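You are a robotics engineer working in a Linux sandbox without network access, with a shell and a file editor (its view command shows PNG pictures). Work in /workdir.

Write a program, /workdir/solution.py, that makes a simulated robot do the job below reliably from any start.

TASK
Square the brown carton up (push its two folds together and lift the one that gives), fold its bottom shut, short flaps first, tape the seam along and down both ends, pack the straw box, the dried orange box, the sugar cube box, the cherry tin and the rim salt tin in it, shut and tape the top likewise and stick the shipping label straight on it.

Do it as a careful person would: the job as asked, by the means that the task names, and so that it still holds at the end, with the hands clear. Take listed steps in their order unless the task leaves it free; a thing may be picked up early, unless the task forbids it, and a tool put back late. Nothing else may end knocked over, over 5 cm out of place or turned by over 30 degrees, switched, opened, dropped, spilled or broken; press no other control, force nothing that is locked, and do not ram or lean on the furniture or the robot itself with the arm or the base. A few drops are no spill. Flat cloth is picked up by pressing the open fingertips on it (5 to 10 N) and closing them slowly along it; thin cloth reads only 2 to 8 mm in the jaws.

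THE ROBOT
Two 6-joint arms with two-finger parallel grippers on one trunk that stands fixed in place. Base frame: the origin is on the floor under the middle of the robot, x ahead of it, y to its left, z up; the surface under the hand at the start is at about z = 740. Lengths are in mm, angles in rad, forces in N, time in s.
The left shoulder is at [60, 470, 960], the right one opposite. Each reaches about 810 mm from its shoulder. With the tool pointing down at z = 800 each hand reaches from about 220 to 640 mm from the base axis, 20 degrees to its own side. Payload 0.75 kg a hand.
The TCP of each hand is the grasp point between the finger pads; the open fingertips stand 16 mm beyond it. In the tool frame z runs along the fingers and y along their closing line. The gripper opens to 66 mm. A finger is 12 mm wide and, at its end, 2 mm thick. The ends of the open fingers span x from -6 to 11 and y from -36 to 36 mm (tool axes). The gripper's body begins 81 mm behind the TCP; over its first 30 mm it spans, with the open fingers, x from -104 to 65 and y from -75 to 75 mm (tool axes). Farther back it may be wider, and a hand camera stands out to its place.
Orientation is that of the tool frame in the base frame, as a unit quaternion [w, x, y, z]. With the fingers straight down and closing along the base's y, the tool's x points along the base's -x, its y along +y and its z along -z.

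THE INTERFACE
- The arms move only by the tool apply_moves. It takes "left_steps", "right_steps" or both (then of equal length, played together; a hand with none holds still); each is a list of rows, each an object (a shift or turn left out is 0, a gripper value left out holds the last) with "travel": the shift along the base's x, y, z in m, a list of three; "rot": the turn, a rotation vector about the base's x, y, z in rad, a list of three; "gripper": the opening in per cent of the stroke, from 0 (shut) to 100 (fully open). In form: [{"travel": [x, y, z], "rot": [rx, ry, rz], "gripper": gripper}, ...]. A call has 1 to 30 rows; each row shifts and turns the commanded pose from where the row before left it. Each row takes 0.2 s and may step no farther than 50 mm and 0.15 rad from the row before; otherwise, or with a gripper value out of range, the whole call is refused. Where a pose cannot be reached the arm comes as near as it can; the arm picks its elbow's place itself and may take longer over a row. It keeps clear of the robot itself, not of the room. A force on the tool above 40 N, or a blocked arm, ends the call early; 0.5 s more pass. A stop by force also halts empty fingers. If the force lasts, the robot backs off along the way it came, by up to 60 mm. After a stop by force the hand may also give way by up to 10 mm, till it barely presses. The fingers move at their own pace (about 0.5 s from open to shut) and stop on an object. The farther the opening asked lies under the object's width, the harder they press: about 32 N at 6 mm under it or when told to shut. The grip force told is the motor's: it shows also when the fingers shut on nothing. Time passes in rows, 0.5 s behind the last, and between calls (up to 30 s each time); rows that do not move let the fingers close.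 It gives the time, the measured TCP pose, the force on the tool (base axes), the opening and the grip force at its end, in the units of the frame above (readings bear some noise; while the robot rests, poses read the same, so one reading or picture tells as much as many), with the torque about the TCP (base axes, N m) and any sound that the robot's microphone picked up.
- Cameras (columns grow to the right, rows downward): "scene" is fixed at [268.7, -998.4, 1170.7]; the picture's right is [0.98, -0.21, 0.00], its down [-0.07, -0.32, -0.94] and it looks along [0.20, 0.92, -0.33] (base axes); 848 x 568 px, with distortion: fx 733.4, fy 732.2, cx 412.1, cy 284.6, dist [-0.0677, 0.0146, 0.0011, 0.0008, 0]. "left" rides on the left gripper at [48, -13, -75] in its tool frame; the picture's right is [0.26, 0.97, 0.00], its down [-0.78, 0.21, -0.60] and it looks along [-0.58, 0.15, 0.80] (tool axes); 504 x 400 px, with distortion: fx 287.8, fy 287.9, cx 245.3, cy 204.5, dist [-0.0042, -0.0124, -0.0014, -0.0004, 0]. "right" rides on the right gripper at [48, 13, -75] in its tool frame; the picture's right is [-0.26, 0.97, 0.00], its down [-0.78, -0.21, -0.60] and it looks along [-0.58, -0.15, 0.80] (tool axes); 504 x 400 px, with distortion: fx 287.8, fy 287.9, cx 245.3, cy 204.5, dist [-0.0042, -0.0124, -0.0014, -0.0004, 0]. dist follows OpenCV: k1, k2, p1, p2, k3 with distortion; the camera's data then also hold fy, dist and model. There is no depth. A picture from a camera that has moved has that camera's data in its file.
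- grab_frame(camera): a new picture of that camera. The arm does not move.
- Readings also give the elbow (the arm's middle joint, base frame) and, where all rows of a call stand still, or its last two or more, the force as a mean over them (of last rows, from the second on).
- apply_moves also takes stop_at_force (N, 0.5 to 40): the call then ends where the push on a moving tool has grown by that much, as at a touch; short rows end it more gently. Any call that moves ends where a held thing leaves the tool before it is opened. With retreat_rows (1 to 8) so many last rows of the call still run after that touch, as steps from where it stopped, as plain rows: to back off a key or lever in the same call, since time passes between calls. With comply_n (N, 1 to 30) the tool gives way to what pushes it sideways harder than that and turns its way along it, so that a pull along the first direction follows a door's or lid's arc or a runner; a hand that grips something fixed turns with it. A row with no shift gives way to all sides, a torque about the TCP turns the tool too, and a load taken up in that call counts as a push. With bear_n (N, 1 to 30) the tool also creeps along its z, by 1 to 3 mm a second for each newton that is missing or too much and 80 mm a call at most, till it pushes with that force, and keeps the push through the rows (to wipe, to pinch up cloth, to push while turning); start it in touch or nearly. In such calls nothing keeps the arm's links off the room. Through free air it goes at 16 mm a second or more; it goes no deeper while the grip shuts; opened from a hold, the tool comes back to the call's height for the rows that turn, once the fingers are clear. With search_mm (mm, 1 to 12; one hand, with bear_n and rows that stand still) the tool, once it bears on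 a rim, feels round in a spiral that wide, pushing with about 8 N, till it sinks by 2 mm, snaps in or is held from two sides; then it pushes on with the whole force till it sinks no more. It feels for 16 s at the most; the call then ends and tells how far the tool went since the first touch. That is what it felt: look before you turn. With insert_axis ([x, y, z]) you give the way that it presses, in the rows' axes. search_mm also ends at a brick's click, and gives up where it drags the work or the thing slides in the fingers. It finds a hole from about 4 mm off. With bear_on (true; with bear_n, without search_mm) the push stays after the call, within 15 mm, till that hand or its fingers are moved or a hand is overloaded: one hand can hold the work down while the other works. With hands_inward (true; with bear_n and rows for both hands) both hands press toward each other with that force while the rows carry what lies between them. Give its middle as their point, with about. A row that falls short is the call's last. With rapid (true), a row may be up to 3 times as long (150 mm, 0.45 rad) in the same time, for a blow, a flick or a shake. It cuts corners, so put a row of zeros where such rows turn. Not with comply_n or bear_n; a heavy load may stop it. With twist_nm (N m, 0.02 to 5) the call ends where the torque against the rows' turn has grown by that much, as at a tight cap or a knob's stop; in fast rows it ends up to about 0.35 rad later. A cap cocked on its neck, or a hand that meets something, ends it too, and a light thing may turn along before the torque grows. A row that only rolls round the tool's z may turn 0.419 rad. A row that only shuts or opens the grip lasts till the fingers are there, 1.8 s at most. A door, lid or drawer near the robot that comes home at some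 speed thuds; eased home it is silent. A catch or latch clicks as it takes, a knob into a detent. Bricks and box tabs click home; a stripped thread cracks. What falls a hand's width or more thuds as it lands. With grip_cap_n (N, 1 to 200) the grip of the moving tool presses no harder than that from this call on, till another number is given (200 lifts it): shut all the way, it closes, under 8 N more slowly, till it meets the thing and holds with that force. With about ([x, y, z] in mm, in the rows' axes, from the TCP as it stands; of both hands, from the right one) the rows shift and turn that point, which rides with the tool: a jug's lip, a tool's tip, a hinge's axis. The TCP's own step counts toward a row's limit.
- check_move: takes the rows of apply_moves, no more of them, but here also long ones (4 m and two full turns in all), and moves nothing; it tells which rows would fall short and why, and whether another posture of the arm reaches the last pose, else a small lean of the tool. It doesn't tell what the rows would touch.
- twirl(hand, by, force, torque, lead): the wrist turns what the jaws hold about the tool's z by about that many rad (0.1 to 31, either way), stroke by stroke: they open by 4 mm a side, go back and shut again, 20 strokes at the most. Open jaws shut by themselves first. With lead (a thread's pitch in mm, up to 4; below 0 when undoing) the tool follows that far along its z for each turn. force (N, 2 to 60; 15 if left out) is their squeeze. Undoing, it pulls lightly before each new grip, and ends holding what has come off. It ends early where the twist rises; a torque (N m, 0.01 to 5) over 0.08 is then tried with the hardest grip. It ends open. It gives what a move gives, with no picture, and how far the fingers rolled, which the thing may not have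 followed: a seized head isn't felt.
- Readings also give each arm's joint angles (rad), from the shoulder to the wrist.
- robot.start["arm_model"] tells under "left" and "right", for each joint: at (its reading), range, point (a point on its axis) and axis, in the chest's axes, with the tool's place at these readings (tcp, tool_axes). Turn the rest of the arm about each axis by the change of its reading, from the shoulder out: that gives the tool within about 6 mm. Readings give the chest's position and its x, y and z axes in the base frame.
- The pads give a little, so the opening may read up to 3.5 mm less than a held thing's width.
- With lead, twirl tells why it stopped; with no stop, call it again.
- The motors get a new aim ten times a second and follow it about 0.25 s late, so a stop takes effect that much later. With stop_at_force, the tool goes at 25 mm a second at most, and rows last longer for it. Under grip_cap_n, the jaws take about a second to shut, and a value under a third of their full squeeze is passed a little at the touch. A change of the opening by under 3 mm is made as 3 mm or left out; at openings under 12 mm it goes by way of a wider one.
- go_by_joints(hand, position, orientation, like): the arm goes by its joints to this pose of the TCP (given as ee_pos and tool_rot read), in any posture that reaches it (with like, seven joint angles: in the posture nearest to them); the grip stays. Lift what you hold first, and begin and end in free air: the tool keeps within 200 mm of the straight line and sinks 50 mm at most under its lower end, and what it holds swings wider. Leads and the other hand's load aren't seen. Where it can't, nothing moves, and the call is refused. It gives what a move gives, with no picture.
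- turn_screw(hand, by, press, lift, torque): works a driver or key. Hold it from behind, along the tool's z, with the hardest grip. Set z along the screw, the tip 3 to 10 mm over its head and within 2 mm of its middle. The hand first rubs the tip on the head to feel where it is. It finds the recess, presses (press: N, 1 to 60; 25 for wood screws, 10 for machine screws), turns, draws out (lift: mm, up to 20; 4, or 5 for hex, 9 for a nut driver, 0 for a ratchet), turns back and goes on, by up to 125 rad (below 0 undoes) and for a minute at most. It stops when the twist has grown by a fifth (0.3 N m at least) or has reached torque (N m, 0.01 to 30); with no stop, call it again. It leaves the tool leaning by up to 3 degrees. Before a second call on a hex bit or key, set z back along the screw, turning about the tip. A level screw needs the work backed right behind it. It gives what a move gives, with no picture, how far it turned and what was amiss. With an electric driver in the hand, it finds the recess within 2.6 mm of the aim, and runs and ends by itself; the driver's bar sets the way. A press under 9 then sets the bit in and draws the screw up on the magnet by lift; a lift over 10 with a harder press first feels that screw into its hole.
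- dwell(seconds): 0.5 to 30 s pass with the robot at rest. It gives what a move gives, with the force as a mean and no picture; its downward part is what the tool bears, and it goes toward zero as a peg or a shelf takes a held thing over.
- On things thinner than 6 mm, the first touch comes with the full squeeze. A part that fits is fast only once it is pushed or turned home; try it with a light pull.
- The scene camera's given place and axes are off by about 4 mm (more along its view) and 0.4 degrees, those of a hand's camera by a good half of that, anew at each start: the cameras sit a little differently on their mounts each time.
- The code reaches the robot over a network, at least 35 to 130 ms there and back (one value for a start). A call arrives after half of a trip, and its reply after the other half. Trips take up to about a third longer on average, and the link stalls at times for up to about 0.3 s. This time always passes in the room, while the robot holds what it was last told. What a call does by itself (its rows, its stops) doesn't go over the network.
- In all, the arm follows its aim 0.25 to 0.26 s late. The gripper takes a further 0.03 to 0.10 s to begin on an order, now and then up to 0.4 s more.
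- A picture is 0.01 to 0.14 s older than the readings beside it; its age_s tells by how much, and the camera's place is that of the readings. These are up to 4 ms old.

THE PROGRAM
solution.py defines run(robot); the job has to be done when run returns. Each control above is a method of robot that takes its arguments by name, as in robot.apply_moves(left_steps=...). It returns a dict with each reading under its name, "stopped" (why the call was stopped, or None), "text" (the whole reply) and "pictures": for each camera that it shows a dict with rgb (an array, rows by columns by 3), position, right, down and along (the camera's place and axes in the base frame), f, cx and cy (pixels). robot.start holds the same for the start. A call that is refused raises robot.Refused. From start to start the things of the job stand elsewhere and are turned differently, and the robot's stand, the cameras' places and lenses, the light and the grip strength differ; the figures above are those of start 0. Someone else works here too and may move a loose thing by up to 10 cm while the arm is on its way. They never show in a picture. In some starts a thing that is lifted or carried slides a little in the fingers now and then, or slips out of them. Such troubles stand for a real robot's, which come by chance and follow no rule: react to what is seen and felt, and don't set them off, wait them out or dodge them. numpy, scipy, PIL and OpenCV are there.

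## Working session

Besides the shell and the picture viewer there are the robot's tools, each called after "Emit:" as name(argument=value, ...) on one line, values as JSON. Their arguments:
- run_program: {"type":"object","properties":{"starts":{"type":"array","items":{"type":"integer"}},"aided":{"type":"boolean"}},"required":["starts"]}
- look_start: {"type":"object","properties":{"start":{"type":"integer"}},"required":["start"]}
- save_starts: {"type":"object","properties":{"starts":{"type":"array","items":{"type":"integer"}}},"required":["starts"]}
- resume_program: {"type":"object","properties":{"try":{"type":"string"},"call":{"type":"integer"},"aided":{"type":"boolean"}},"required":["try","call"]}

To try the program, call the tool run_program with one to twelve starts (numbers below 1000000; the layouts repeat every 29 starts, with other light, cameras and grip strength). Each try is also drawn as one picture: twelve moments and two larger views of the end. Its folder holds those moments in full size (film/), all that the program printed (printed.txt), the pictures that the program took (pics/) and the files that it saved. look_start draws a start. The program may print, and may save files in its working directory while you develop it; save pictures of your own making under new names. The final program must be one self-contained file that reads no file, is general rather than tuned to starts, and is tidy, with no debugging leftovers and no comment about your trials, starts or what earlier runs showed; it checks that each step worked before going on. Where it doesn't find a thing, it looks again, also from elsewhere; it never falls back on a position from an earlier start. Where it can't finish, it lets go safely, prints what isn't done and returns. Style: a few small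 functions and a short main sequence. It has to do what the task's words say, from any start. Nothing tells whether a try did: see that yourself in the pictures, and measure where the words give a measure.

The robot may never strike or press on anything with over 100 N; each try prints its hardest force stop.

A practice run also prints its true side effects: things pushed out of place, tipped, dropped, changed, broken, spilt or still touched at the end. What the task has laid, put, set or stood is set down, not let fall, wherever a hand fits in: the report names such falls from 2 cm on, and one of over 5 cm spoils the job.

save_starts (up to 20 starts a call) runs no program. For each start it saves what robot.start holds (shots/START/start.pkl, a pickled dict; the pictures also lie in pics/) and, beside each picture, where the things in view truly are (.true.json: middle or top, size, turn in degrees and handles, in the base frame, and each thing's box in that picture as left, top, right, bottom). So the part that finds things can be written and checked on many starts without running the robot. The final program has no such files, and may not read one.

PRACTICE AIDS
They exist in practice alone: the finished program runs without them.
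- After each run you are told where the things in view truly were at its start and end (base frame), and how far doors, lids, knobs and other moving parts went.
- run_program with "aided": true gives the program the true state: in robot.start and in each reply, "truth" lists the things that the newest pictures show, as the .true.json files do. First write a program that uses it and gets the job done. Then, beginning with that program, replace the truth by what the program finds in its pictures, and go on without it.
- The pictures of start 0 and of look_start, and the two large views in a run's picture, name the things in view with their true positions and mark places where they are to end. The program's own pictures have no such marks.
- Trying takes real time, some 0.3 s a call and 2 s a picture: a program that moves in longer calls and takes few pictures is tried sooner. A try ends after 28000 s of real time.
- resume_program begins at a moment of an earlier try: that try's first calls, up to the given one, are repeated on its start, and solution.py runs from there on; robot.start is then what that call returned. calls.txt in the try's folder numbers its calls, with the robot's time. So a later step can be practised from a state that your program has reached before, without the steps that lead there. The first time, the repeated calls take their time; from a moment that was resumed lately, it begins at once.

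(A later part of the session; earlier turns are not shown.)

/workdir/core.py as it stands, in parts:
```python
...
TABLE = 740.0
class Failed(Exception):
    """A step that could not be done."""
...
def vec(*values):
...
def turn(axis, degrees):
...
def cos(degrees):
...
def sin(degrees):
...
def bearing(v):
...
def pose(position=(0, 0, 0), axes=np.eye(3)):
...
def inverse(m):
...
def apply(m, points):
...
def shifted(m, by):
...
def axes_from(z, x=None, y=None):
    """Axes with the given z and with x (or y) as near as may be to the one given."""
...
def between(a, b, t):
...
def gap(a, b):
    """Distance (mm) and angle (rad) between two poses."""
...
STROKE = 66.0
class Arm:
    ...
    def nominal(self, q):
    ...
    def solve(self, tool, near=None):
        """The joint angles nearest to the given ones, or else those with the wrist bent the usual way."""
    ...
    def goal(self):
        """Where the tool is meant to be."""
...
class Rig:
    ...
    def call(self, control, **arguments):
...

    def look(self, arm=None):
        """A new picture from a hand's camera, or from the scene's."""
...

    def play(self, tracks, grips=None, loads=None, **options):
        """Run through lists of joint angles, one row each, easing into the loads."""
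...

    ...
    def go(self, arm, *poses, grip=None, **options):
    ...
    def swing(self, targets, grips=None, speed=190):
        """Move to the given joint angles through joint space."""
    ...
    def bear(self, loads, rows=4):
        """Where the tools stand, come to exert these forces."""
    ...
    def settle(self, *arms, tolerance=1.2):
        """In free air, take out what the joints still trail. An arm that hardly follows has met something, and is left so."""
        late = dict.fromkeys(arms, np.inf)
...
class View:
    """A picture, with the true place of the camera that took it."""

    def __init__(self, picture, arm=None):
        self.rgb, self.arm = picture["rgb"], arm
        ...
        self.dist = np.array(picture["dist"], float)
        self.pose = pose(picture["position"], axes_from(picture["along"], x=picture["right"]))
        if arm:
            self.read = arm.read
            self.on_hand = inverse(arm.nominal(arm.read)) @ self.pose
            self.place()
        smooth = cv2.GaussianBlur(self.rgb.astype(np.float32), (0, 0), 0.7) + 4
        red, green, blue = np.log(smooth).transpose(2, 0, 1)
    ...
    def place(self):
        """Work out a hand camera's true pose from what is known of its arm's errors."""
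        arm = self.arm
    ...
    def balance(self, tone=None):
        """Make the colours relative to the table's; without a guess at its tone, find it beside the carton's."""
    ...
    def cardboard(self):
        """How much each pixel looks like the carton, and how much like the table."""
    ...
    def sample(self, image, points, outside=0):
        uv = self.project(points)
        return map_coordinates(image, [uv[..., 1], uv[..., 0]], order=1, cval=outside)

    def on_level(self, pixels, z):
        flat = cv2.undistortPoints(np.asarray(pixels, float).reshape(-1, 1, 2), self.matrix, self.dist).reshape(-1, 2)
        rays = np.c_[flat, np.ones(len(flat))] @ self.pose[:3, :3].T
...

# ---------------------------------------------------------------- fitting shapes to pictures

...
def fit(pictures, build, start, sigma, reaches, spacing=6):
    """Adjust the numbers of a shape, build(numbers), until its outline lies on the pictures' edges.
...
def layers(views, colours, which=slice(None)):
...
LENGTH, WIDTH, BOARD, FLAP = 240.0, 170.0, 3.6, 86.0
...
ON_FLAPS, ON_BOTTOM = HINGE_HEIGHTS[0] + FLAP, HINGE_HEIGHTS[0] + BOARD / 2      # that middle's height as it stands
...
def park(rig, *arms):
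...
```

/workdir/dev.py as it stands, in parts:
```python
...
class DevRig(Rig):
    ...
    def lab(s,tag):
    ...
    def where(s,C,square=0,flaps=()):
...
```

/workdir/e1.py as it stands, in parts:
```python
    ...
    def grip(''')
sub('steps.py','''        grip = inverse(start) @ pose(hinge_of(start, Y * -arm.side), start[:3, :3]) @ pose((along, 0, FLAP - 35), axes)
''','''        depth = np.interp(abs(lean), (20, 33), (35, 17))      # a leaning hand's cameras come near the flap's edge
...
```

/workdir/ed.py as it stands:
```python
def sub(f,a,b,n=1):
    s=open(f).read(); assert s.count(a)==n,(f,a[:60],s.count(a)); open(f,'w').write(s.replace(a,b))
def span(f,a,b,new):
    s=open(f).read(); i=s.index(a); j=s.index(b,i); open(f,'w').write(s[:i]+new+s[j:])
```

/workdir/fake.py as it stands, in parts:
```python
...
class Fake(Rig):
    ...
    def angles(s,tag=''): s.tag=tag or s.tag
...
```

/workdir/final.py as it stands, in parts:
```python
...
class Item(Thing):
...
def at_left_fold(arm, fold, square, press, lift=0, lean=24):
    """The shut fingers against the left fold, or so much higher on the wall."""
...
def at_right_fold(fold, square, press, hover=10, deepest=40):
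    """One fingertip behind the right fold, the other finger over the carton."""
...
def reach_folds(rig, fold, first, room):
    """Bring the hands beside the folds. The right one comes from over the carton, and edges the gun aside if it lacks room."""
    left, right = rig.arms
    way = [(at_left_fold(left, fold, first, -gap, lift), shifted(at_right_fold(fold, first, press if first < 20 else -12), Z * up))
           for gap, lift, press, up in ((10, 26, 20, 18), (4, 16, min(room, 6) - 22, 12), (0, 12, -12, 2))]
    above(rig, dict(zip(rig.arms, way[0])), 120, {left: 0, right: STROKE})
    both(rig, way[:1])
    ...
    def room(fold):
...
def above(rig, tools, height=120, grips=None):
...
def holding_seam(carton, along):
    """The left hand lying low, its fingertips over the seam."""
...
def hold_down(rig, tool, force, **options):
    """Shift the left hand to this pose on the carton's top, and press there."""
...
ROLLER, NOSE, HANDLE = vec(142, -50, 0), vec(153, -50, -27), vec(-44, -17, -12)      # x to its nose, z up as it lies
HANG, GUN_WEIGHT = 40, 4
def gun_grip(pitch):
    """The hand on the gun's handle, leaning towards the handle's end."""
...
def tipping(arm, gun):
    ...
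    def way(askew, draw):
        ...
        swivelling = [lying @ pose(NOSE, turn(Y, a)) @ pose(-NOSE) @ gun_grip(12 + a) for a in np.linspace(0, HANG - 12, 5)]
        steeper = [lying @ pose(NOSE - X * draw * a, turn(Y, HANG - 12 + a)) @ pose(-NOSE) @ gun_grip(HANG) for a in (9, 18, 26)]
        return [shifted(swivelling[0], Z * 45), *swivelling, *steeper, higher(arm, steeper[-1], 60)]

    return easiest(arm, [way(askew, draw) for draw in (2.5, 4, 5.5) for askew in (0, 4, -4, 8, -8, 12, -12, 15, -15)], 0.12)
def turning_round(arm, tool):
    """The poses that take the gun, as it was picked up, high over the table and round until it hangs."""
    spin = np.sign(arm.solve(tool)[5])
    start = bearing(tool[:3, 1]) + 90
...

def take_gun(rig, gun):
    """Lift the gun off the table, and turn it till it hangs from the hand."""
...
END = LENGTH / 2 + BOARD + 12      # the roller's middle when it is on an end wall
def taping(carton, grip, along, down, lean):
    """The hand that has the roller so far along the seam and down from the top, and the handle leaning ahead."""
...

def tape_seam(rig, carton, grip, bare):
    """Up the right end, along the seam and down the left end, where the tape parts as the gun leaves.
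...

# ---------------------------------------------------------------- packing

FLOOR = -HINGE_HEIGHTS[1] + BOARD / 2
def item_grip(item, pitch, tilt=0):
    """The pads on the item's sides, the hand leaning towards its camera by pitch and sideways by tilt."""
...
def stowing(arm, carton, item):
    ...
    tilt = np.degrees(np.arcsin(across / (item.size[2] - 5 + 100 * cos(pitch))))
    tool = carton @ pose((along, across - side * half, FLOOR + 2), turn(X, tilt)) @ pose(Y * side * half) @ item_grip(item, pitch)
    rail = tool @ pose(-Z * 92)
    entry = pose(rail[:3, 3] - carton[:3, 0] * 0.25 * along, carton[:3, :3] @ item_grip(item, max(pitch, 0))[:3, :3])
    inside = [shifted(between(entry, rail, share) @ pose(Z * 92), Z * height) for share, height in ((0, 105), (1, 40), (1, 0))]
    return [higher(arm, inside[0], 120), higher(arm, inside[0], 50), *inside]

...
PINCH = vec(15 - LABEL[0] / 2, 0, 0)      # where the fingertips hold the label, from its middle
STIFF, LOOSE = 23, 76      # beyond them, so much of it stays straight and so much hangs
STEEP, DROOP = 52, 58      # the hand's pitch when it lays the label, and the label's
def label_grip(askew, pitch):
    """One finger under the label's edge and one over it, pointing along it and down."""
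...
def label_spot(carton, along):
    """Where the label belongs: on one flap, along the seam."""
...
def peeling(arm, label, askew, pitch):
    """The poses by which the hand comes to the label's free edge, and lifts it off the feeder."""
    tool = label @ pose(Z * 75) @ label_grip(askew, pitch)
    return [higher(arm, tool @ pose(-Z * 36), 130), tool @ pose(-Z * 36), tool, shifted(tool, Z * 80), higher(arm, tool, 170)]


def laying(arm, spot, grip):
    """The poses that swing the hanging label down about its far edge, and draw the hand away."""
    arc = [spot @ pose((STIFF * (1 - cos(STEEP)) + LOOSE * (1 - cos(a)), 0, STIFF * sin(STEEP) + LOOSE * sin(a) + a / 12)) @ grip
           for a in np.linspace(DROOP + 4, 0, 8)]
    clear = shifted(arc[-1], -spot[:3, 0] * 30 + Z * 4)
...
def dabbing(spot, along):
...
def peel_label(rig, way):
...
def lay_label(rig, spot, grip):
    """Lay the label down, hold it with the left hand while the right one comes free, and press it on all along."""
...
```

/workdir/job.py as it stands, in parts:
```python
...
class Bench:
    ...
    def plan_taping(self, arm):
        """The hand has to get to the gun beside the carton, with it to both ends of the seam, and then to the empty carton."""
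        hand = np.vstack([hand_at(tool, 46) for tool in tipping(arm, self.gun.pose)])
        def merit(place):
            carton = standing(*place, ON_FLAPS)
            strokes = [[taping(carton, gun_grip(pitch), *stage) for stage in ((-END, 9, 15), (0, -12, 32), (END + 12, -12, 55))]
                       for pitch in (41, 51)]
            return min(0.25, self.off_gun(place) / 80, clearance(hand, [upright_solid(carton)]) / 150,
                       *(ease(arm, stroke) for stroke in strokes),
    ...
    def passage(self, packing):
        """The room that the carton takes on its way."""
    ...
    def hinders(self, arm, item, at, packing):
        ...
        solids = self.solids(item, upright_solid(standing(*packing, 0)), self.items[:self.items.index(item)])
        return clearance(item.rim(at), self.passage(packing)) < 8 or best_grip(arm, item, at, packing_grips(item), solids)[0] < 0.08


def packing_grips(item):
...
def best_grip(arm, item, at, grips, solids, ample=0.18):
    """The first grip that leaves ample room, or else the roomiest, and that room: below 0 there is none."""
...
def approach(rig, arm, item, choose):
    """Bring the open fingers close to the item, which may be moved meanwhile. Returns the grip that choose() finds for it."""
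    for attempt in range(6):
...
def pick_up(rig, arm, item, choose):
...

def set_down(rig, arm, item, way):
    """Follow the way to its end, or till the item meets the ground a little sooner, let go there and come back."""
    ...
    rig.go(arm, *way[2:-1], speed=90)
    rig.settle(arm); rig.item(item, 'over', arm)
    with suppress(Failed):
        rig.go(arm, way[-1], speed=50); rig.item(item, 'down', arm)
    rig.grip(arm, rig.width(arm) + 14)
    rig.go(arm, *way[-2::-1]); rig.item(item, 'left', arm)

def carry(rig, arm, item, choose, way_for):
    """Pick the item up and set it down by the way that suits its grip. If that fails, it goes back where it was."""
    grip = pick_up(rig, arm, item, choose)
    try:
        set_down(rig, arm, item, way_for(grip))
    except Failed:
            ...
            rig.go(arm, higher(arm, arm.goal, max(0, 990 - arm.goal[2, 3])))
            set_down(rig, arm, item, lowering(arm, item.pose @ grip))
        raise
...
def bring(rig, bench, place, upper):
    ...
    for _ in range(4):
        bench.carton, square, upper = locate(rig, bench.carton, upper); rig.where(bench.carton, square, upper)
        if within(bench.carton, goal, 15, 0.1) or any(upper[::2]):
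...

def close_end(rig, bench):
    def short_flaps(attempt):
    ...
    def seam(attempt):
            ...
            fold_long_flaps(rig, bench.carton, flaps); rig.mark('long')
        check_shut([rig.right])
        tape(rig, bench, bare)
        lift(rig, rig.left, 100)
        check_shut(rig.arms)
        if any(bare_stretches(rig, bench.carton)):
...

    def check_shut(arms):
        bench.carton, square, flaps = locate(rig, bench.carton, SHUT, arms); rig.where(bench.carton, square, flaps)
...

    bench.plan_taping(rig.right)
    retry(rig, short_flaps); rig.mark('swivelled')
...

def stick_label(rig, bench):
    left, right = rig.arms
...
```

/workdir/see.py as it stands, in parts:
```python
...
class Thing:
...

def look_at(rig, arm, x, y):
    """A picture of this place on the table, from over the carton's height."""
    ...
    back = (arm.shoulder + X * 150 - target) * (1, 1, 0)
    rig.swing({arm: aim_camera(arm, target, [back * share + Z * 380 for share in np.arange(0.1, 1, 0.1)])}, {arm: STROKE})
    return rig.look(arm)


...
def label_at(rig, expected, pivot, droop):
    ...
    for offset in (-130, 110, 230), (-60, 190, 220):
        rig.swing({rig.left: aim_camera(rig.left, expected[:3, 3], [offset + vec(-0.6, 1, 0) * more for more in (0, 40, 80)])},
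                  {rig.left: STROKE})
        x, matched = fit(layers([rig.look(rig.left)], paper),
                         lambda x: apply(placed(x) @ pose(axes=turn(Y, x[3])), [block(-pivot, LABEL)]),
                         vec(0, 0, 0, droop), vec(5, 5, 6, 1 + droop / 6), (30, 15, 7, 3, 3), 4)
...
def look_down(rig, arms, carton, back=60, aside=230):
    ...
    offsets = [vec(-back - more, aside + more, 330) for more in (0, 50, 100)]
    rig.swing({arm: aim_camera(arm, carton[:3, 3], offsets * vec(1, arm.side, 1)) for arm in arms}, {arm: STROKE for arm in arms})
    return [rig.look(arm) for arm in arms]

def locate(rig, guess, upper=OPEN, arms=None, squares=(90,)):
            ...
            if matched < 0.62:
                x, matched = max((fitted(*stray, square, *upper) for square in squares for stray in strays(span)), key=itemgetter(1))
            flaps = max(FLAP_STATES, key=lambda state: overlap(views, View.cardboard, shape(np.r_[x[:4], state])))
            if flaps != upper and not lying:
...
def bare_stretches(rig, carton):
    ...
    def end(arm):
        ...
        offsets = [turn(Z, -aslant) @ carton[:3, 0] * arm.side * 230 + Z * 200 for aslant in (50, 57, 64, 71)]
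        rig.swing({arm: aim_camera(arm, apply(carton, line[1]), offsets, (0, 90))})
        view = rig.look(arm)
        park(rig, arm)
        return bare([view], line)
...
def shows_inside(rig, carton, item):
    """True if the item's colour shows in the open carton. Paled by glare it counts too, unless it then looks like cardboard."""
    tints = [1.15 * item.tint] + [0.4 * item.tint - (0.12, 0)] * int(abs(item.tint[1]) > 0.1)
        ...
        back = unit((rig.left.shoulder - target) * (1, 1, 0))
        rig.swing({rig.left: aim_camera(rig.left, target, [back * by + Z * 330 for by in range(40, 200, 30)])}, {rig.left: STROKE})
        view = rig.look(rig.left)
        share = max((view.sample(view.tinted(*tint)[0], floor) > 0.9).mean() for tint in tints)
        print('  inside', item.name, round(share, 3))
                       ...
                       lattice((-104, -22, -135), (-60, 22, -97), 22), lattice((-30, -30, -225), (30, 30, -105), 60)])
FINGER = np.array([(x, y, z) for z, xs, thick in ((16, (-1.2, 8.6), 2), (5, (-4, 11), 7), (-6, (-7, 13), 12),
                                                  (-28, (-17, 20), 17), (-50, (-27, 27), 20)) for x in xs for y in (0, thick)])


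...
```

```bash
cd /workdir && for f in core see steps job; do cp $f.py ${f}_111.py; done; cat > e4.py <<'E'
from ed import *
# core
span('core.py','    def on_level(self','# ---------------------------------------------------------------- fitting shapes','')
sub('core.py','''cval=outside)

# ----''','''cval=outside)


# ----''')
span('core.py','    def look(self, arm=None):','    def play(','''    def look(self, arm):
        """A new picture from a hand's camera."""
        view = View(self.call("grab_frame", camera=arm.name)["pictures"][arm.name], arm)
        self.tones.setdefault(arm.name, view.balance(self.tones.get(arm.name)))
        return view

''')
sub('core.py','''"""A picture, with the true place of the camera that took it."""

    def __init__(self, picture, arm=None):''','''"""A picture, with the true place of the hand camera that took it."""

    def __init__(self, picture, arm):''')
sub('core.py','''        self.pose = pose(picture["position"], axes_from(picture["along"], x=picture["right"]))
        if arm:
            self.read = arm.read
            self.on_hand = inverse(arm.nominal(arm.read)) @ self.pose
            self.place()
''','''        given = pose(picture["position"], axes_from(picture["along"], x=picture["right"]))
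        self.read, self.on_hand = arm.read, inverse(arm.nominal(arm.read)) @ given
        self.place()
''')
sub('core.py','''"""Work out a hand camera's true pose''','''"""Work out the camera's true pose''')
sub('core.py','''"""In free air, take out what the joints still trail. An arm that hardly follows has met something, and is left so."""''','''"""Take out what the joints still trail. An arm that hardly follows has met something, and is left so."""''')
# see
sub('see.py','''def look_at(rig, arm, x, y):''','''def picture(rig, arm, target, offsets, **options):
    rig.swing({arm: aim_camera(arm, target, offsets, **options)}, {arm: STROKE})
    return rig.look(arm)


def look_at(rig, arm, x, y):''')
sub('see.py','''    rig.swing({arm: aim_camera(arm, target, [back * share + Z * 380 for share in np.arange(0.1, 1, 0.1)])}, {arm: STROKE})
    return rig.look(arm)
''','''    return picture(rig, arm, target, [back * share + Z * 380 for share in np.arange(0.1, 1, 0.1)])
''')
sub('see.py','''        rig.swing({rig.left: aim_camera(rig.left, expected[:3, 3], [offset + vec(-0.6, 1, 0) * more for more in (0, 40, 80)])},
                  {rig.left: STROKE})
        x, matched = fit(layers([rig.look(rig.left)], paper),
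''','''        view = picture(rig, rig.left, expected[:3, 3], [offset + vec(-0.6, 1, 0) * more for more in (0, 40, 80)])
        x, matched = fit(layers([view], paper),
''')
sub('see.py','''    rig.swing({arm: aim_camera(arm, carton[:3, 3], offsets * vec(1, arm.side, 1)) for arm in arms}, {arm: STROKE for arm in arms})
''','''    postures = {arm: aim_camera(arm, carton[:3, 3], offsets * vec(1, arm.side, 1)) for arm in arms}
    rig.swing(postures, dict.fromkeys(arms, STROKE))
''')
sub('see.py','''                x, matched = max((fitted(*stray, square, *upper) for square in squares for stray in strays(span)), key=itemgetter(1))
''','''                fits = [fitted(*stray, square, *upper) for square in squares for stray in strays(span)]
                x, matched = max(fits, key=itemgetter(1))
''')
sub('see.py','''"""True if the item's colour shows in the open carton. Paled by glare it counts too, unless it then looks like cardboard."""''','''"""True if the item's colour shows in the open carton; paled by glare too, unless that looks like cardboard."""''')
sub('see.py','''        rig.swing({rig.left: aim_camera(rig.left, target, [back * by + Z * 330 for by in range(40, 200, 30)])}, {rig.left: STROKE})
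        view = rig.look(rig.left)
''','''        view = picture(rig, rig.left, target, [back * by + Z * 330 for by in range(40, 200, 30)])
''')
sub('see.py','''        rig.swing({arm: aim_camera(arm, apply(carton, line[1]), offsets, (0, 90))})
        view = rig.look(arm)
''','''        view = picture(rig, arm, apply(carton, line[1]), offsets, rolls=(0, 90))
''')
sub('see.py','''FINGER = np.array([(x, y, z) for z, xs, thick in ((16, (-1.2, 8.6), 2), (5, (-4, 11), 7), (-6, (-7, 13), 12),
                                                  (-28, (-17, 20), 17), (-50, (-27, 27), 20)) for x in xs for y in (0, thick)])''','''FINGER = np.array([(x, y, z) for z, xs, thick in ((16, (-1.2, 8.6), 2), (5, (-4, 11), 7), (-6, (-7, 13), 12),
                                                  (-28, (-17, 20), 17), (-50, (-27, 27), 20))
                   for x in xs for y in (0, thick)])''')
# steps
sub('steps.py','''"""Bring the hands beside the folds. The right one comes from over the carton, and edges the gun aside if it lacks room."""''','''"""Bring the hands beside the folds. The right one comes from over the carton, as the gun lies close to it."""''')
sub('steps.py','''    way = [(at_left_fold(left, fold, first, -gap, lift), shifted(at_right_fold(fold, first, press if first < 20 else -12), Z * up))
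''','''    way = [(at_left_fold(left, fold, first, -gap, lift),
            shifted(at_right_fold(fold, first, press if first < 20 else -12), Z * up))
''')
sub('steps.py','''        steeper = [lying @ pose(NOSE - X * draw * a, turn(Y, HANG - 12 + a)) @ pose(-NOSE) @ gun_grip(HANG) for a in (9, 18, 26)]
''','''        steeper = [lying @ pose(NOSE - X * draw * a, turn(Y, HANG - 12 + a)) @ pose(-NOSE) @ gun_grip(HANG)
                   for a in (9, 18, 26)]
''')
span('steps.py','''    spin = np.sign(arm.solve(tool)[5])''','''def take_gun''','''    start, end = bearing(tool[:3, 1]) + 90, 57 + 180 * np.sign(arm.solve(tool)[5])
    turns = [turn(Z, start + (end - start) * t) @ turn(Y, 52 + 38 * t) for t in np.linspace(0.2, 1, 9)]
    return [higher(arm, tool, 45)] + [pose((400, -420, 1080), axes @ gun_grip(HANG)[:3, :3]) for axes in turns]


''')
sub('steps.py','''    tool = carton @ pose((along, across - side * half, FLOOR + 2), turn(X, tilt)) @ pose(Y * side * half) @ item_grip(item, pitch)
''','''    lower_edge = carton @ pose((along, across - side * half, FLOOR + 2), turn(X, tilt))
    tool = lower_edge @ pose(Y * side * half) @ item_grip(item, pitch)
''')
sub('steps.py','''    inside = [shifted(between(entry, rail, share) @ pose(Z * 92), Z * height) for share, height in ((0, 105), (1, 40), (1, 0))]
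''','''    inside = [shifted(at @ pose(Z * 92), Z * height) for at, height in ((entry, 105), (rail, 40), (rail, 0))]
''')
sub('steps.py','''    return [higher(arm, tool @ pose(-Z * 36), 130), tool @ pose(-Z * 36), tool, shifted(tool, Z * 80), higher(arm, tool, 170)]
''','''    before = tool @ pose(-Z * 36)
    return [higher(arm, before, 130), before, tool, shifted(tool, Z * 80), higher(arm, tool, 170)]
''')
sub('steps.py','''    arc = [spot @ pose((STIFF * (1 - cos(STEEP)) + LOOSE * (1 - cos(a)), 0, STIFF * sin(STEEP) + LOOSE * sin(a) + a / 12)) @ grip
''','''    lowest = vec(1 - cos(STEEP), 0, sin(STEEP)) * STIFF
    arc = [spot @ pose(lowest + vec(1 - cos(a), 0, sin(a)) * LOOSE + Z * a / 12) @ grip
''')
span('steps.py','def tape_seam(','# ---------------------------------------------------------------- packing','''class Roller:
    """The gun in the right hand, at work on the carton. Each stage of its way is an along, a down and a lean."""

    def __init__(self, rig, carton, grip):
        self.rig, self.carton, self.grip = rig, carton, grip

    def roll(self, stages, push=0 * Z, speed=50):
        rig, arm = self.rig, self.rig.right
        way = [higher(arm, taping(self.carton, self.grip, *stage), 0, 599) for stage in stages]
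        lever = apply(way[-1] @ inverse(self.grip), ROLLER) - way[-1][:3, 3]
        rig.go(arm, *way, speed=speed, loads={arm: np.r_[push + Z * GUN_WEIGHT, np.cross(lever, push)]}); rig.tp(self.carton, stages[-1])

    def allow_for_slip(self):
        with suppress(Failed):
            self.grip = gun_in_hand(self.rig); print('again', self.rig.dbg)

    def on_end(self, side, rips, last, *runs):
        """Roll on an end wall, harder each time, till the tape is heard to rip off the roll so often as it sticks.

        The roller would catch on the carton's edge, so it begins each run from outside."""
        rig, arm, inward = self.rig, self.rig.right, self.carton[:3, 0] * -side
        for force, run in product((6.5, 9, 12), runs):
            self.roll([(side * (END + 12), *last)] * 2)
            if side < 0 and force > 7:
                self.allow_for_slip()
            self.roll([(side * (END + 12), *run[0])], speed=80)
            rig.settle(arm, tolerance=2)
            self.roll([(side * END, *run[0])] * 5, inward * force)
            given = np.clip(inward @ (arm.tool - arm.goal)[:3, 3] - 4, 0, 10)      # by the gun, in a weak grip
            if side < 0:
                rig.heard = ""      # the first press may only have met the other seam's tape
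            self.roll([(side * (END - given), *stage) for stage in run], inward * force)
            last = run[-1]
            if run is runs[-1] and rig.heard.count("rip") >= rips:
                return

    def on_top(self):
        """From the right end's edge to the left one's. The left hand steps aside for the gun."""
        self.roll([(-END, -12, 22), (-END + 12, -18, 23), (-102, -15, 24)])
        self.allow_for_slip()
        self.roll([(-102, -15, 24)])
        self.roll([(-102, -12, 24)] * 3, -Z * 7)
        self.roll([(-60, -12, 26)], -Z * 7)
        hold_down(self.rig, shifted(holding_seam(self.carton, 20), self.carton[:3, 1] * -70), 12)
        self.roll([(0, -12, 32), (123, -12, 53)], -Z * 7, 60)
        self.roll([(END - 6, -19, 54), (END + 12, -12, 55)])


def tape_seam(rig, carton, grip, bare):
    """Up the right end, along the seam and down the left end, where the tape parts as the gun leaves."""
    arm, roller = rig.right, Roller(rig, carton, grip)
    hanging, clear = arm.goal, min(55, carton[2, 3] + ON_BOTTOM - TABLE - 135)
    rig.bear({rig.left: -Z * 12}, 2)
    rig.go(arm, shifted(taping(carton, grip, -END - 25, clear, 14), carton[:3, 1] * 140))
    roller.roll([(-END - 22, clear, 14), (-END - 16, 55, 11)], speed=120)
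    roller.on_end(-1, 1 * bare[0], (55, 11), [(55, 11), (28, 11), (9, 15)])
    roller.on_top()
    rig.heard = ""
    roller.on_end(1, 2 * bare[2], (-12, 55), [(0, 55)], [(13, 55)], [(30, 55), (60, 55)])
    roller.roll([(END + 10, 60, 46), (END + 24, 56, 33), (END + 26, -35, 24)], speed=80)
    rig.go(arm, higher(arm, arm.goal, 15, 572), speed=35)      # near full stretch, a quick move reads as a great force
    rig.go(arm, shifted(hanging, Z * (arm.goal[2, 3] + 20 - hanging[2, 3]))); print('rips', 'snap' in rig.heard)


''')
# job
sub('job.py','''"""The hand has to get to the gun beside the carton, with it to both ends of the seam, and then to the empty carton."""''','''"""The hand has to get to the gun beside the carton, with it to both ends of the seam, then to the empty carton."""''')
sub('job.py','''            strokes = [[taping(carton, gun_grip(pitch), *stage) for stage in ((-END, 9, 15), (0, -12, 32), (END + 12, -12, 55))]
                       for pitch in (41, 51)]
''','''            stages = (-END, 9, 15), (0, -12, 32), (END + 12, -12, 55)
            strokes = [[taping(carton, gun_grip(pitch), *stage) for stage in stages] for pitch in (41, 51)]
''')
sub('job.py','''        return clearance(item.rim(at), self.passage(packing)) < 8 or best_grip(arm, item, at, packing_grips(item), solids)[0] < 0.08
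''','''        return (clearance(item.rim(at), self.passage(packing)) < 8
                or best_grip(arm, item, at, packing_grips(item), solids)[0] < 0.08)
''')
sub('job.py','''"""Bring the open fingers close to the item, which may be moved meanwhile. Returns the grip that choose() finds for it."""''','''"""Bring the open fingers close to the item, which may be moved meanwhile. Returns the grip that choose() finds."""''')
sub('job.py','''def set_down(rig, arm, item, way):''','''def set_down(rig, arm, way):''')
sub('job.py',"; rig.item(item, 'over', arm)","; rig.item(rig.mem['item'], 'over', arm)")
sub('job.py',"; rig.item(item, 'down', arm)","; rig.item(rig.mem['item'], 'down', arm)")
sub('job.py',"; rig.item(item, 'left', arm)","; rig.item(rig.mem['item'], 'left', arm)")
sub('job.py',"    grip = pick_up(rig, arm, item, choose)\n","    grip = pick_up(rig, arm, item, choose); rig.mem['item'] = item\n")
sub('job.py','set_down(rig, arm, item, way_for(grip))','set_down(rig, arm, way_for(grip))')
sub('job.py','set_down(rig, arm, item, lowering(','set_down(rig, arm, lowering(')
sub('job.py','bench.carton, square, upper = locate(rig, bench.carton, upper); rig.where(bench.carton, square, upper)','bench.carton, _, upper = locate(rig, bench.carton, upper); rig.where(bench.carton, _, upper)')
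span('job.py','    def check_shut(arms):','    bench.plan_taping(rig.right)','')
sub('job.py','def close_end(rig, bench):','''def check_shut(rig, bench, *lookers):
    bench.carton, _, flaps = locate(rig, bench.carton, SHUT, lookers); rig.where(bench.carton, _, flaps)
    if flaps != SHUT:
        raise Failed("a long flap did not stay shut")


def close_end(rig, bench):''')
sub('job.py','check_shut([rig.right])','check_shut(rig, bench, rig.right)')
sub('job.py','check_shut(rig.arms)','check_shut(rig, bench, *rig.arms)')
span('job.py','def stick_label(','JOB = [','''def label_merit(rig, bench, askew, pitch, along):
    """How much reach and room the hands have if the label is taken so, and laid so far along the carton."""
    left, right = rig.arms
    spot, closed = label_spot(bench.carton, along), (bench.carton, (LENGTH + 2 * BOARD, WIDTH + 2 * BOARD, 2 * ON_BOTTOM))
    taking, leaving = peeling(right, bench.label.pose, askew, pitch), laying(right, spot, label_grip(askew, STEEP))
    hand = np.vstack([hand_at(tool, 28) for tool in taking])
    return min(0.22, ease(right, taking), ease(right, leaving), ease(left, [dabbing(spot, -44)]),
               clearance(apply(leaving[-4], HAND_BODY), [closed]) / 50,
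               clearance(hand, bench.gun.solids()) / 90, (clearance(hand, [PLATFORM]) + 6) / 50)


def stick_label(rig, bench):
    def take(attempt):
        seek(rig, bench.label); rig.item(bench.label, 'seen')
        choices = [choice for choice in product((-15, -30, -8, -22, 0, -45), (20, 30), (25, 10, 45)) if choice[:2] not in tried]
        askew, pitch, along = max(choices, key=lambda choice: label_merit(rig, bench, *choice)); print('askew', askew, pitch, along)
        tried.append((askew, pitch))
        peel_label(rig, peeling(arm, bench.label.pose, askew, pitch))
        grip = label_grip(askew, STEEP)
        hover = laying(arm, label_spot(bench.carton, along), grip)[0]
        above(rig, {arm: hover}, 100)
        rig.go(arm, hover); rig.lab('hover')
        return along, inverse(label_at(rig, arm.tool @ inverse(grip), PINCH, DROOP)) @ arm.tool

    arm, tried = rig.right, []
    park(rig, rig.left)
    along, grip = retry(rig, take)
    lay_label(rig, label_spot(bench.carton, along), grip)
    spot = label_spot(locate(rig, bench.carton, SHUT)[0], along)
    askew = gap(label_at(rig, spot, 0 * Z, 0), spot)[1]; print('label off by', np.degrees(askew)); rig.lab('end'); rig.angles()
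    if askew > 0.14:
        raise Failed("the shipping label lies askew")


''')
E
python3 e4.py && python3 merge.py && awk 'length>120{print FNR": "length": "$0}' final.py; cat t15.py; cat whole.py; cat gun.py | tail -30
```

```text
2146 lines; longest 128 ; semicolons: []
255: 124:         self.drive([arm], "go_by_joints", hand=arm.name, position=arm.aim[:3, 3].tolist(), like=np.insert(q, 2, 0).tolist(),
438: 125:     return centre + np.array([(cos(a) * diameter / 2, sin(a) * diameter / 2, z * height) for a in ring for z in (-0.5, 0.5)])
537: 125:     """The score, and the x, y and heading, at which these parts cover the most of their colour with the least round them."""
776: 124:             shapes = [(block(0 * Z, sides), headings) for sides in (size, (length, height, width), (width, height, length))]
862: 124:     """True if the item's colour, and the print that its top had before, show better at its place than to any side of it."""
879: 123:     """The pose of the hand on the gun, from the amber roll and from the red handle beyond the fingers, which mirror it."""
941: 124:         return fit(layers(views, View.cardboard), shape, vec(*start), vec(30, 30, 10, 10, 4, 4, 4, 4), (30, 15, 7, 3, 3), 9)
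959: 122:     """Whether the right end, the seam and the left end lack tape anywhere: there they look like the board beside them."""
962: 121:         shades = np.array([[view.sample(image, points) for image in (view.warm, np.log(view.bright))] for view in views])
1099: 125:     """Come down in small steps till the tool presses on something. Returns how far above the given pose its goal then is."""
1177: 121:         return min(0.2, (room(fold) + 5) / 75, ease(right, [at_right_fold(fold(a), a, 0) for a in (first, 45, 85, 135)]),
1199: 122:     """Press the carton between both hands, which hold only when nearly level, and take it through the air along the path.
1273: 125:     return apply(carton, normal * (abs(normal @ vec(LENGTH, WIDTH, 0)) + BOARD) / 2 + Z * HINGE_HEIGHTS[int(abs(normal[0]))])
1327: 122:             edge = hinge_of(carton, Y * -arm.side) + carton[:3, 0] * along + (Z * cos(angle) + inward * sin(angle)) * FLAP
1394: 122:         grip = inverse(start) @ pose(hinge_of(start, Y * -arm.side), start[:3, :3]) @ pose((along, 0, FLAP - depth), axes)
1426: 124:         swivelling = [lying @ pose(NOSE, turn(Y, a)) @ pose(-NOSE) @ gun_grip(12 + a) for a in np.linspace(0, HANG - 12, 5)]
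1431: 124:     return easiest(arm, [way(askew, draw) for draw in (2.5, 4, 5.5) for askew in (0, 4, -4, 8, -8, 12, -12, 15, -15)], 0.12)
1569: 121:     return [tool @ pose(-Z * 130), tool @ pose(-Z * 35), tool, *(higher(arm, tool, height) for height in (50, 130, 225))]
1584: 122:     """The poses that lower an item to its slot. The hand only just fits between the long flaps, so it tilts to a lane."""
1689: 124:         corners = [apply(self.flat, block(0 * Z, (274, 410, 0)))] + [apply(item.pose, item.parts[0]) for item in self.items]
1703: 123:                             for reach in (565, 540) for more in (0, -20, 20, 40) for heading in (85, 75, 100)), key=bother)
1713: 123:         """The hand has to get to the gun beside the carton, with it to both ends of the seam, then to the empty carton."""
1750: 125:     """Grips from the plainest to the farthest reaching: askew or tilted, as far as the open fingers still clear the item."""
1769: 124:             best = max(best, (min(room, clearance(swept(arm, item, way), solids) / 40), grip), key=lambda option: option[0])
2094: 122:     spot, closed = label_spot(bench.carton, along), (bench.carton, (LENGTH + 2 * BOARD, WIDTH + 2 * BOARD, 2 * ON_BOTTOM))
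2105: 128:         choices = [choice for choice in product((-15, -30, -8, -22, 0, -45), (20, 30), (25, 10, 45)) if choice[:2] not in tried]
from fake import *
import job,see
from job import *
def stub(g):
    def find(s,views,t=0): s.dbg=0,0,0; s.pose=on_table(*s.pose[:2,3],bearing(s.pose[:3,0]),s.floor); return True
    Thing.find=find
    Fake.look=lambda s,arm=None:None
    def item(s,it,tag,arm=None,grip=None):
        s.tag=it.name[:3]+'-'+tag
        if tag=='seen': s.O.pop(it.name,0); s.cur=it
        
    Fake.item=item; Fake.where=Fake.tp=lambda *a:0; Fake.lab=lambda s,t:setattr(s,'tag','lab-'+t); Fake.heard=property(lambda s:'rip'*9,lambda s,v:0); job.has_gun=lambda rig:True; Fake.dbg=0
    Fake.gun=lambda s,t:(setattr(s,'tag','gun-'+t),s.skip.update(('roll','handle','nose')) if t!='let go' else s.skip.clear())
    def mark(s,n): s.tag='after-'+n
    Fake.mark=mark
    Fake.width=lambda s,arm:22 if not hasattr(s,'cur') or s.cur.name=='tape gun' else s.cur.size[1]
    def loc(rig,guess,upper=(0,0,0,0),arms=None,squares=(90,)):
        arms=arms or rig.arms; t=rig.tag; rig.tag='locate'
        for back,aside in((60,230),(130,120))[:3-len(arms)]:
            rig.swing({arm: aim_camera(arm, guess[:3, 3], [(-back - more, (aside + more) * arm.side, 330) for more in (0, 50, 100)]) for arm in arms})
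        rig.tag='after-locate-'+t
        return guess,squares[0],upper
    import see
    def lat(rig,e,p,d):
        rig.swing({rig.left: aim_camera(rig.left, e[:3, 3], [(-130,110,230) + vec(-0.6, 1, 0) * more for more in (0, 40, 80)])}); return e
    def ins(rig,carton,item):
        target = apply(carton, (item.slot[0], 0, 0)); back = unit((rig.left.shoulder - target) * (1, 1, 0))
        rig.swing({rig.left: aim_camera(rig.left, target, [back * by + Z * 330 for by in range(40, 200, 30)])}); return True
    def bs(rig,carton):
        rig.tag='bare'; look_down(rig,rig.arms,carton)
        for arm in rig.right,rig.left:
            offsets = [turn(Z, -aslant) @ carton[:3, 0] * arm.side * 230 + Z * 200 for aslant in (50, 57, 64, 71)]
            rig.swing({arm: aim_camera(arm, apply(carton, (arm.side*123.6,0,ON_BOTTOM-21)), offsets, (0, 90))}); park(rig,arm)
        return 0,0,0
    job.bare_stretches=bs; job.label_at=lat; job.shows_inside=ins; job.persist=lambda n,step,rec:step(0)
    import steps; job.locate=loc; steps.gun_in_hand=job.gun_in_hand=lambda rig:pose((-52,-16,-4),turn(Y,-47)@turn(X,180))
def whole(g):
    stub(g); b=Bench.__new__(Bench); b.items,b.gun,b.label,b.flat=things_of(g.i); b.plan(g); b.gun_home=b.gun.pose
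    make_room(g,b); erect(g,b); close_end(g,b); turn_upright(g,b)
    fill(g,b); close_end(g,b); g.O['box']=(b.carton,(247,177,105)); g.skip.add('label'); stick_label(g,b)
def one(i):
    import io,contextlib
    with contextlib.redirect_stdout(io.StringIO()): return check(whole,[i],6,True)
if __name__=='__main__':
    import multiprocessing as mp; B={}
    for b in mp.Pool(2).map(one,[int(a) for a in sys.argv[1:]] or range(29),1):
        for k,v in b.items(): B.setdefault(k,[]).extend(v)
    for k,v in B.items():
        if 'carton' not in k and 'handle/take' not in k and 'arms/fold_long' not in k: print('  ',k,' '.join(v[:12]),f'(+{len(v)-12})' if len(v)>12 else '')
import sys; sys.path.insert(0,'/workdir')
from gun import *
import job
job.Rig=DevRig
run=logged(job.run)
    return out
class Tp:
    def __init__(t,g,c,h):
        t.g,t.c,t.s=g,vec(*c),level(h+90); t.known=set(g.truth); t.H,_=held(g)
    def P(t,a,z,psi,x=0): return gun_at(t.c+t.s*a+Z*z+np.cross(Z,t.s)*x,t.s,psi)@t.H
    def rip(t): return 'heard: rip' in t.g.reply['text']
    def rep(t,tag,ang=True):
        g=t.g; R=g.right; h,b=held(g); r=apply(R.tool@inverse(h),ROLLER)-t.c; F=g.force(R); u=(R.tool@inverse(h))[:3,0]
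        print(f'#{g.n} {tag} beta {b:.0f} roller along {r@t.s:.0f} across {r@np.cross(Z,t.s):.0f} z {r[2]:.0f} psi {np.degrees(np.arctan2(-u@t.s,-u[2])):.0f} F {F@t.s:.0f} {F[2]:.0f}',{k:g.truth[k] for k in g.seen if k not in t.known} or '',end=' ')
        g.angles() if ang else print()
def _gun(g,tag=''):
    T=g.truth['red tape gun']; H,b=held(g); R=g.right
    print(f'#{g.n} {tag} gun',T['centre'],T['yaw'],T['tilt'],T['foot_top_z'][0],'grip at',np.round(H[:3,3],1),f'beta {b:.1f} w {g.width(R)} F',g.reply['right_gripper_force'],'e',np.round(R.tool[:3,3]-R.goal[:3,3]),np.round(R.read[3:],2),'' if 'red tape gun' in g.seen else 'STALE')
DevRig.gun=_gun
def true_gun(g):
    T=g.truth['red tape gun']; return pose(np.array(T['centre'])+(4,-2,0),turn(Z,T['yaw']))
def _tp(g,C,stage):
    R=g.right; h,b=held(g); G=inverse(C)@R.tool@inverse(h); r=apply(G,ROLLER); u=G[:3,0]; F=g.force(R)@C[:3,:3]
    e=(R.tool[:3,3]-R.goal[:3,3])@C[:3,:3]
    print(f'#{g.n} to {np.round(stage).astype(int)} beta {b:.0f} roller {r[0]:.0f} {ON_BOTTOM-r[2]:.0f} across {r[1]:.0f} psi {np.degrees(np.arctan2(-u[0],-u[2])):.0f} F {F[0]:.0f} {F[2]:.0f} e {np.round(e)}',end=' '); g.angles()
DevRig.tp=_tp
def logged(f):
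    import contextlib,traceback
    def run(robot):
        with open('log.txt','w',buffering=1) as o, contextlib.redirect_stdout(o):
            try: f(robot); print('DONE')
            except Failed as e: print('FAILED',e); cv2.imwrite('p_999_scene.png',robot.grab_frame(camera='scene')['pictures']['scene']['rgb'][:,:,::-1])
            except Exception: print('FAILED',traceback.format_exc()[-900:])
        L=open('log.txt').read().split('\n'); print('\n'.join(l[:110] for l in L if l.startswith(('Trying','FAILED','Stopped','The carton','label off'))), [l[8:] for l in L if l.startswith('== mark')][-1:])
    return run
```

```bash
cd /workdir && cat > e5.py <<'E'
from ed import *
sub('job.py','''        choices = [choice for choice in product((-15, -30, -8, -22, 0, -45), (20, 30), (25, 10, 45)) if choice[:2] not in tried]
        askew, pitch, along = max(choices,''','''        choices = [(*slant, along) for slant in slants for along in (25, 10, 45)]
        askew, pitch, along = max(choices,''')
sub('job.py','        tried.append((askew, pitch))','        slants.remove((askew, pitch))')
sub('job.py','    arm, tried = rig.right, []','    arm, slants = rig.right, list(product((-15, -30, -8, -22, 0, -45), (20, 30)))')
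sub('t15.py','job.bare_stretches=bs;','job.stayed=lambda *a:True; job.bare_stretches=bs;')
E
python3 e5.py && python3 merge.py && time OMP_NUM_THREADS=1 OPENBLAS_NUM_THREADS=1 python3 t15.py | grep -v l-box; sed -n '/^def run/,$p' final.py; grep -n "rig = \|rig, arm = \|rig, arm, inward" final.py
```

```text
2146 lines; longest 125 ; semicolons: []
   l-range/approach@che-left 0:6 
   l-range/pick_up@rim-gripped 0:6 
   l-jointstep/approach@dri-seen 6:5 
   l-jointstep/pick_up@dri-gripped 6:2 
   l-leaflet/pick_up@rim-seen 10:0 
   l-leaflet/approach@sug-seen 11:-0 
   l-leaflet/pick_up@sug-gripped 11:-2 
   r-roll/reach_folds@after-locate-after-cleared 11:-21 
   r-roll/break_open@after-locate-after-cleared 11:-13 
   l-cherry tin/overbend@85 14:5 
   r-leaflet/approach@sug-seen 19:3 
   r-leaflet/pick_up@sug-seen 19:-2 
   r-handle/reach_folds@after-locate-after-cleared 21:-9 
   r-handle/break_open@after-locate-after-cleared 21:-7 
   l-leaflet/pick_up@sug-seen 22:4 27:2 
   l-reach/approach@che-left 26:5 
def run(robot):
    rig, to_do = Rig(robot), list(JOB)
    try:
        bench = Bench(rig)
        while to_do:
            to_do[0][1](rig, bench)
            to_do.pop(0)
        print("The carton is packed, taped and labelled.")
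    except Failed as trouble:
        print(f"Stopped, as {trouble}. Not done: {'; '.join(name for name, _ in to_do)}.")
    with suppress(Failed):
        withdraw(rig, *rig.arms)
1496:        rig, arm = self.rig, self.rig.right
1509:        rig, arm, inward = self.rig, self.rig.right, self.carton[:3, 0] * -side
real	2m5.506s
user	4m2.252s
sys	0m0.257s
```

```bash
cd /workdir && for f in core see steps job; do cp $f.py ${f}_111.py; done; cp final.py solution.py; cp final.py final_111.py
```

```text
(no output)
```

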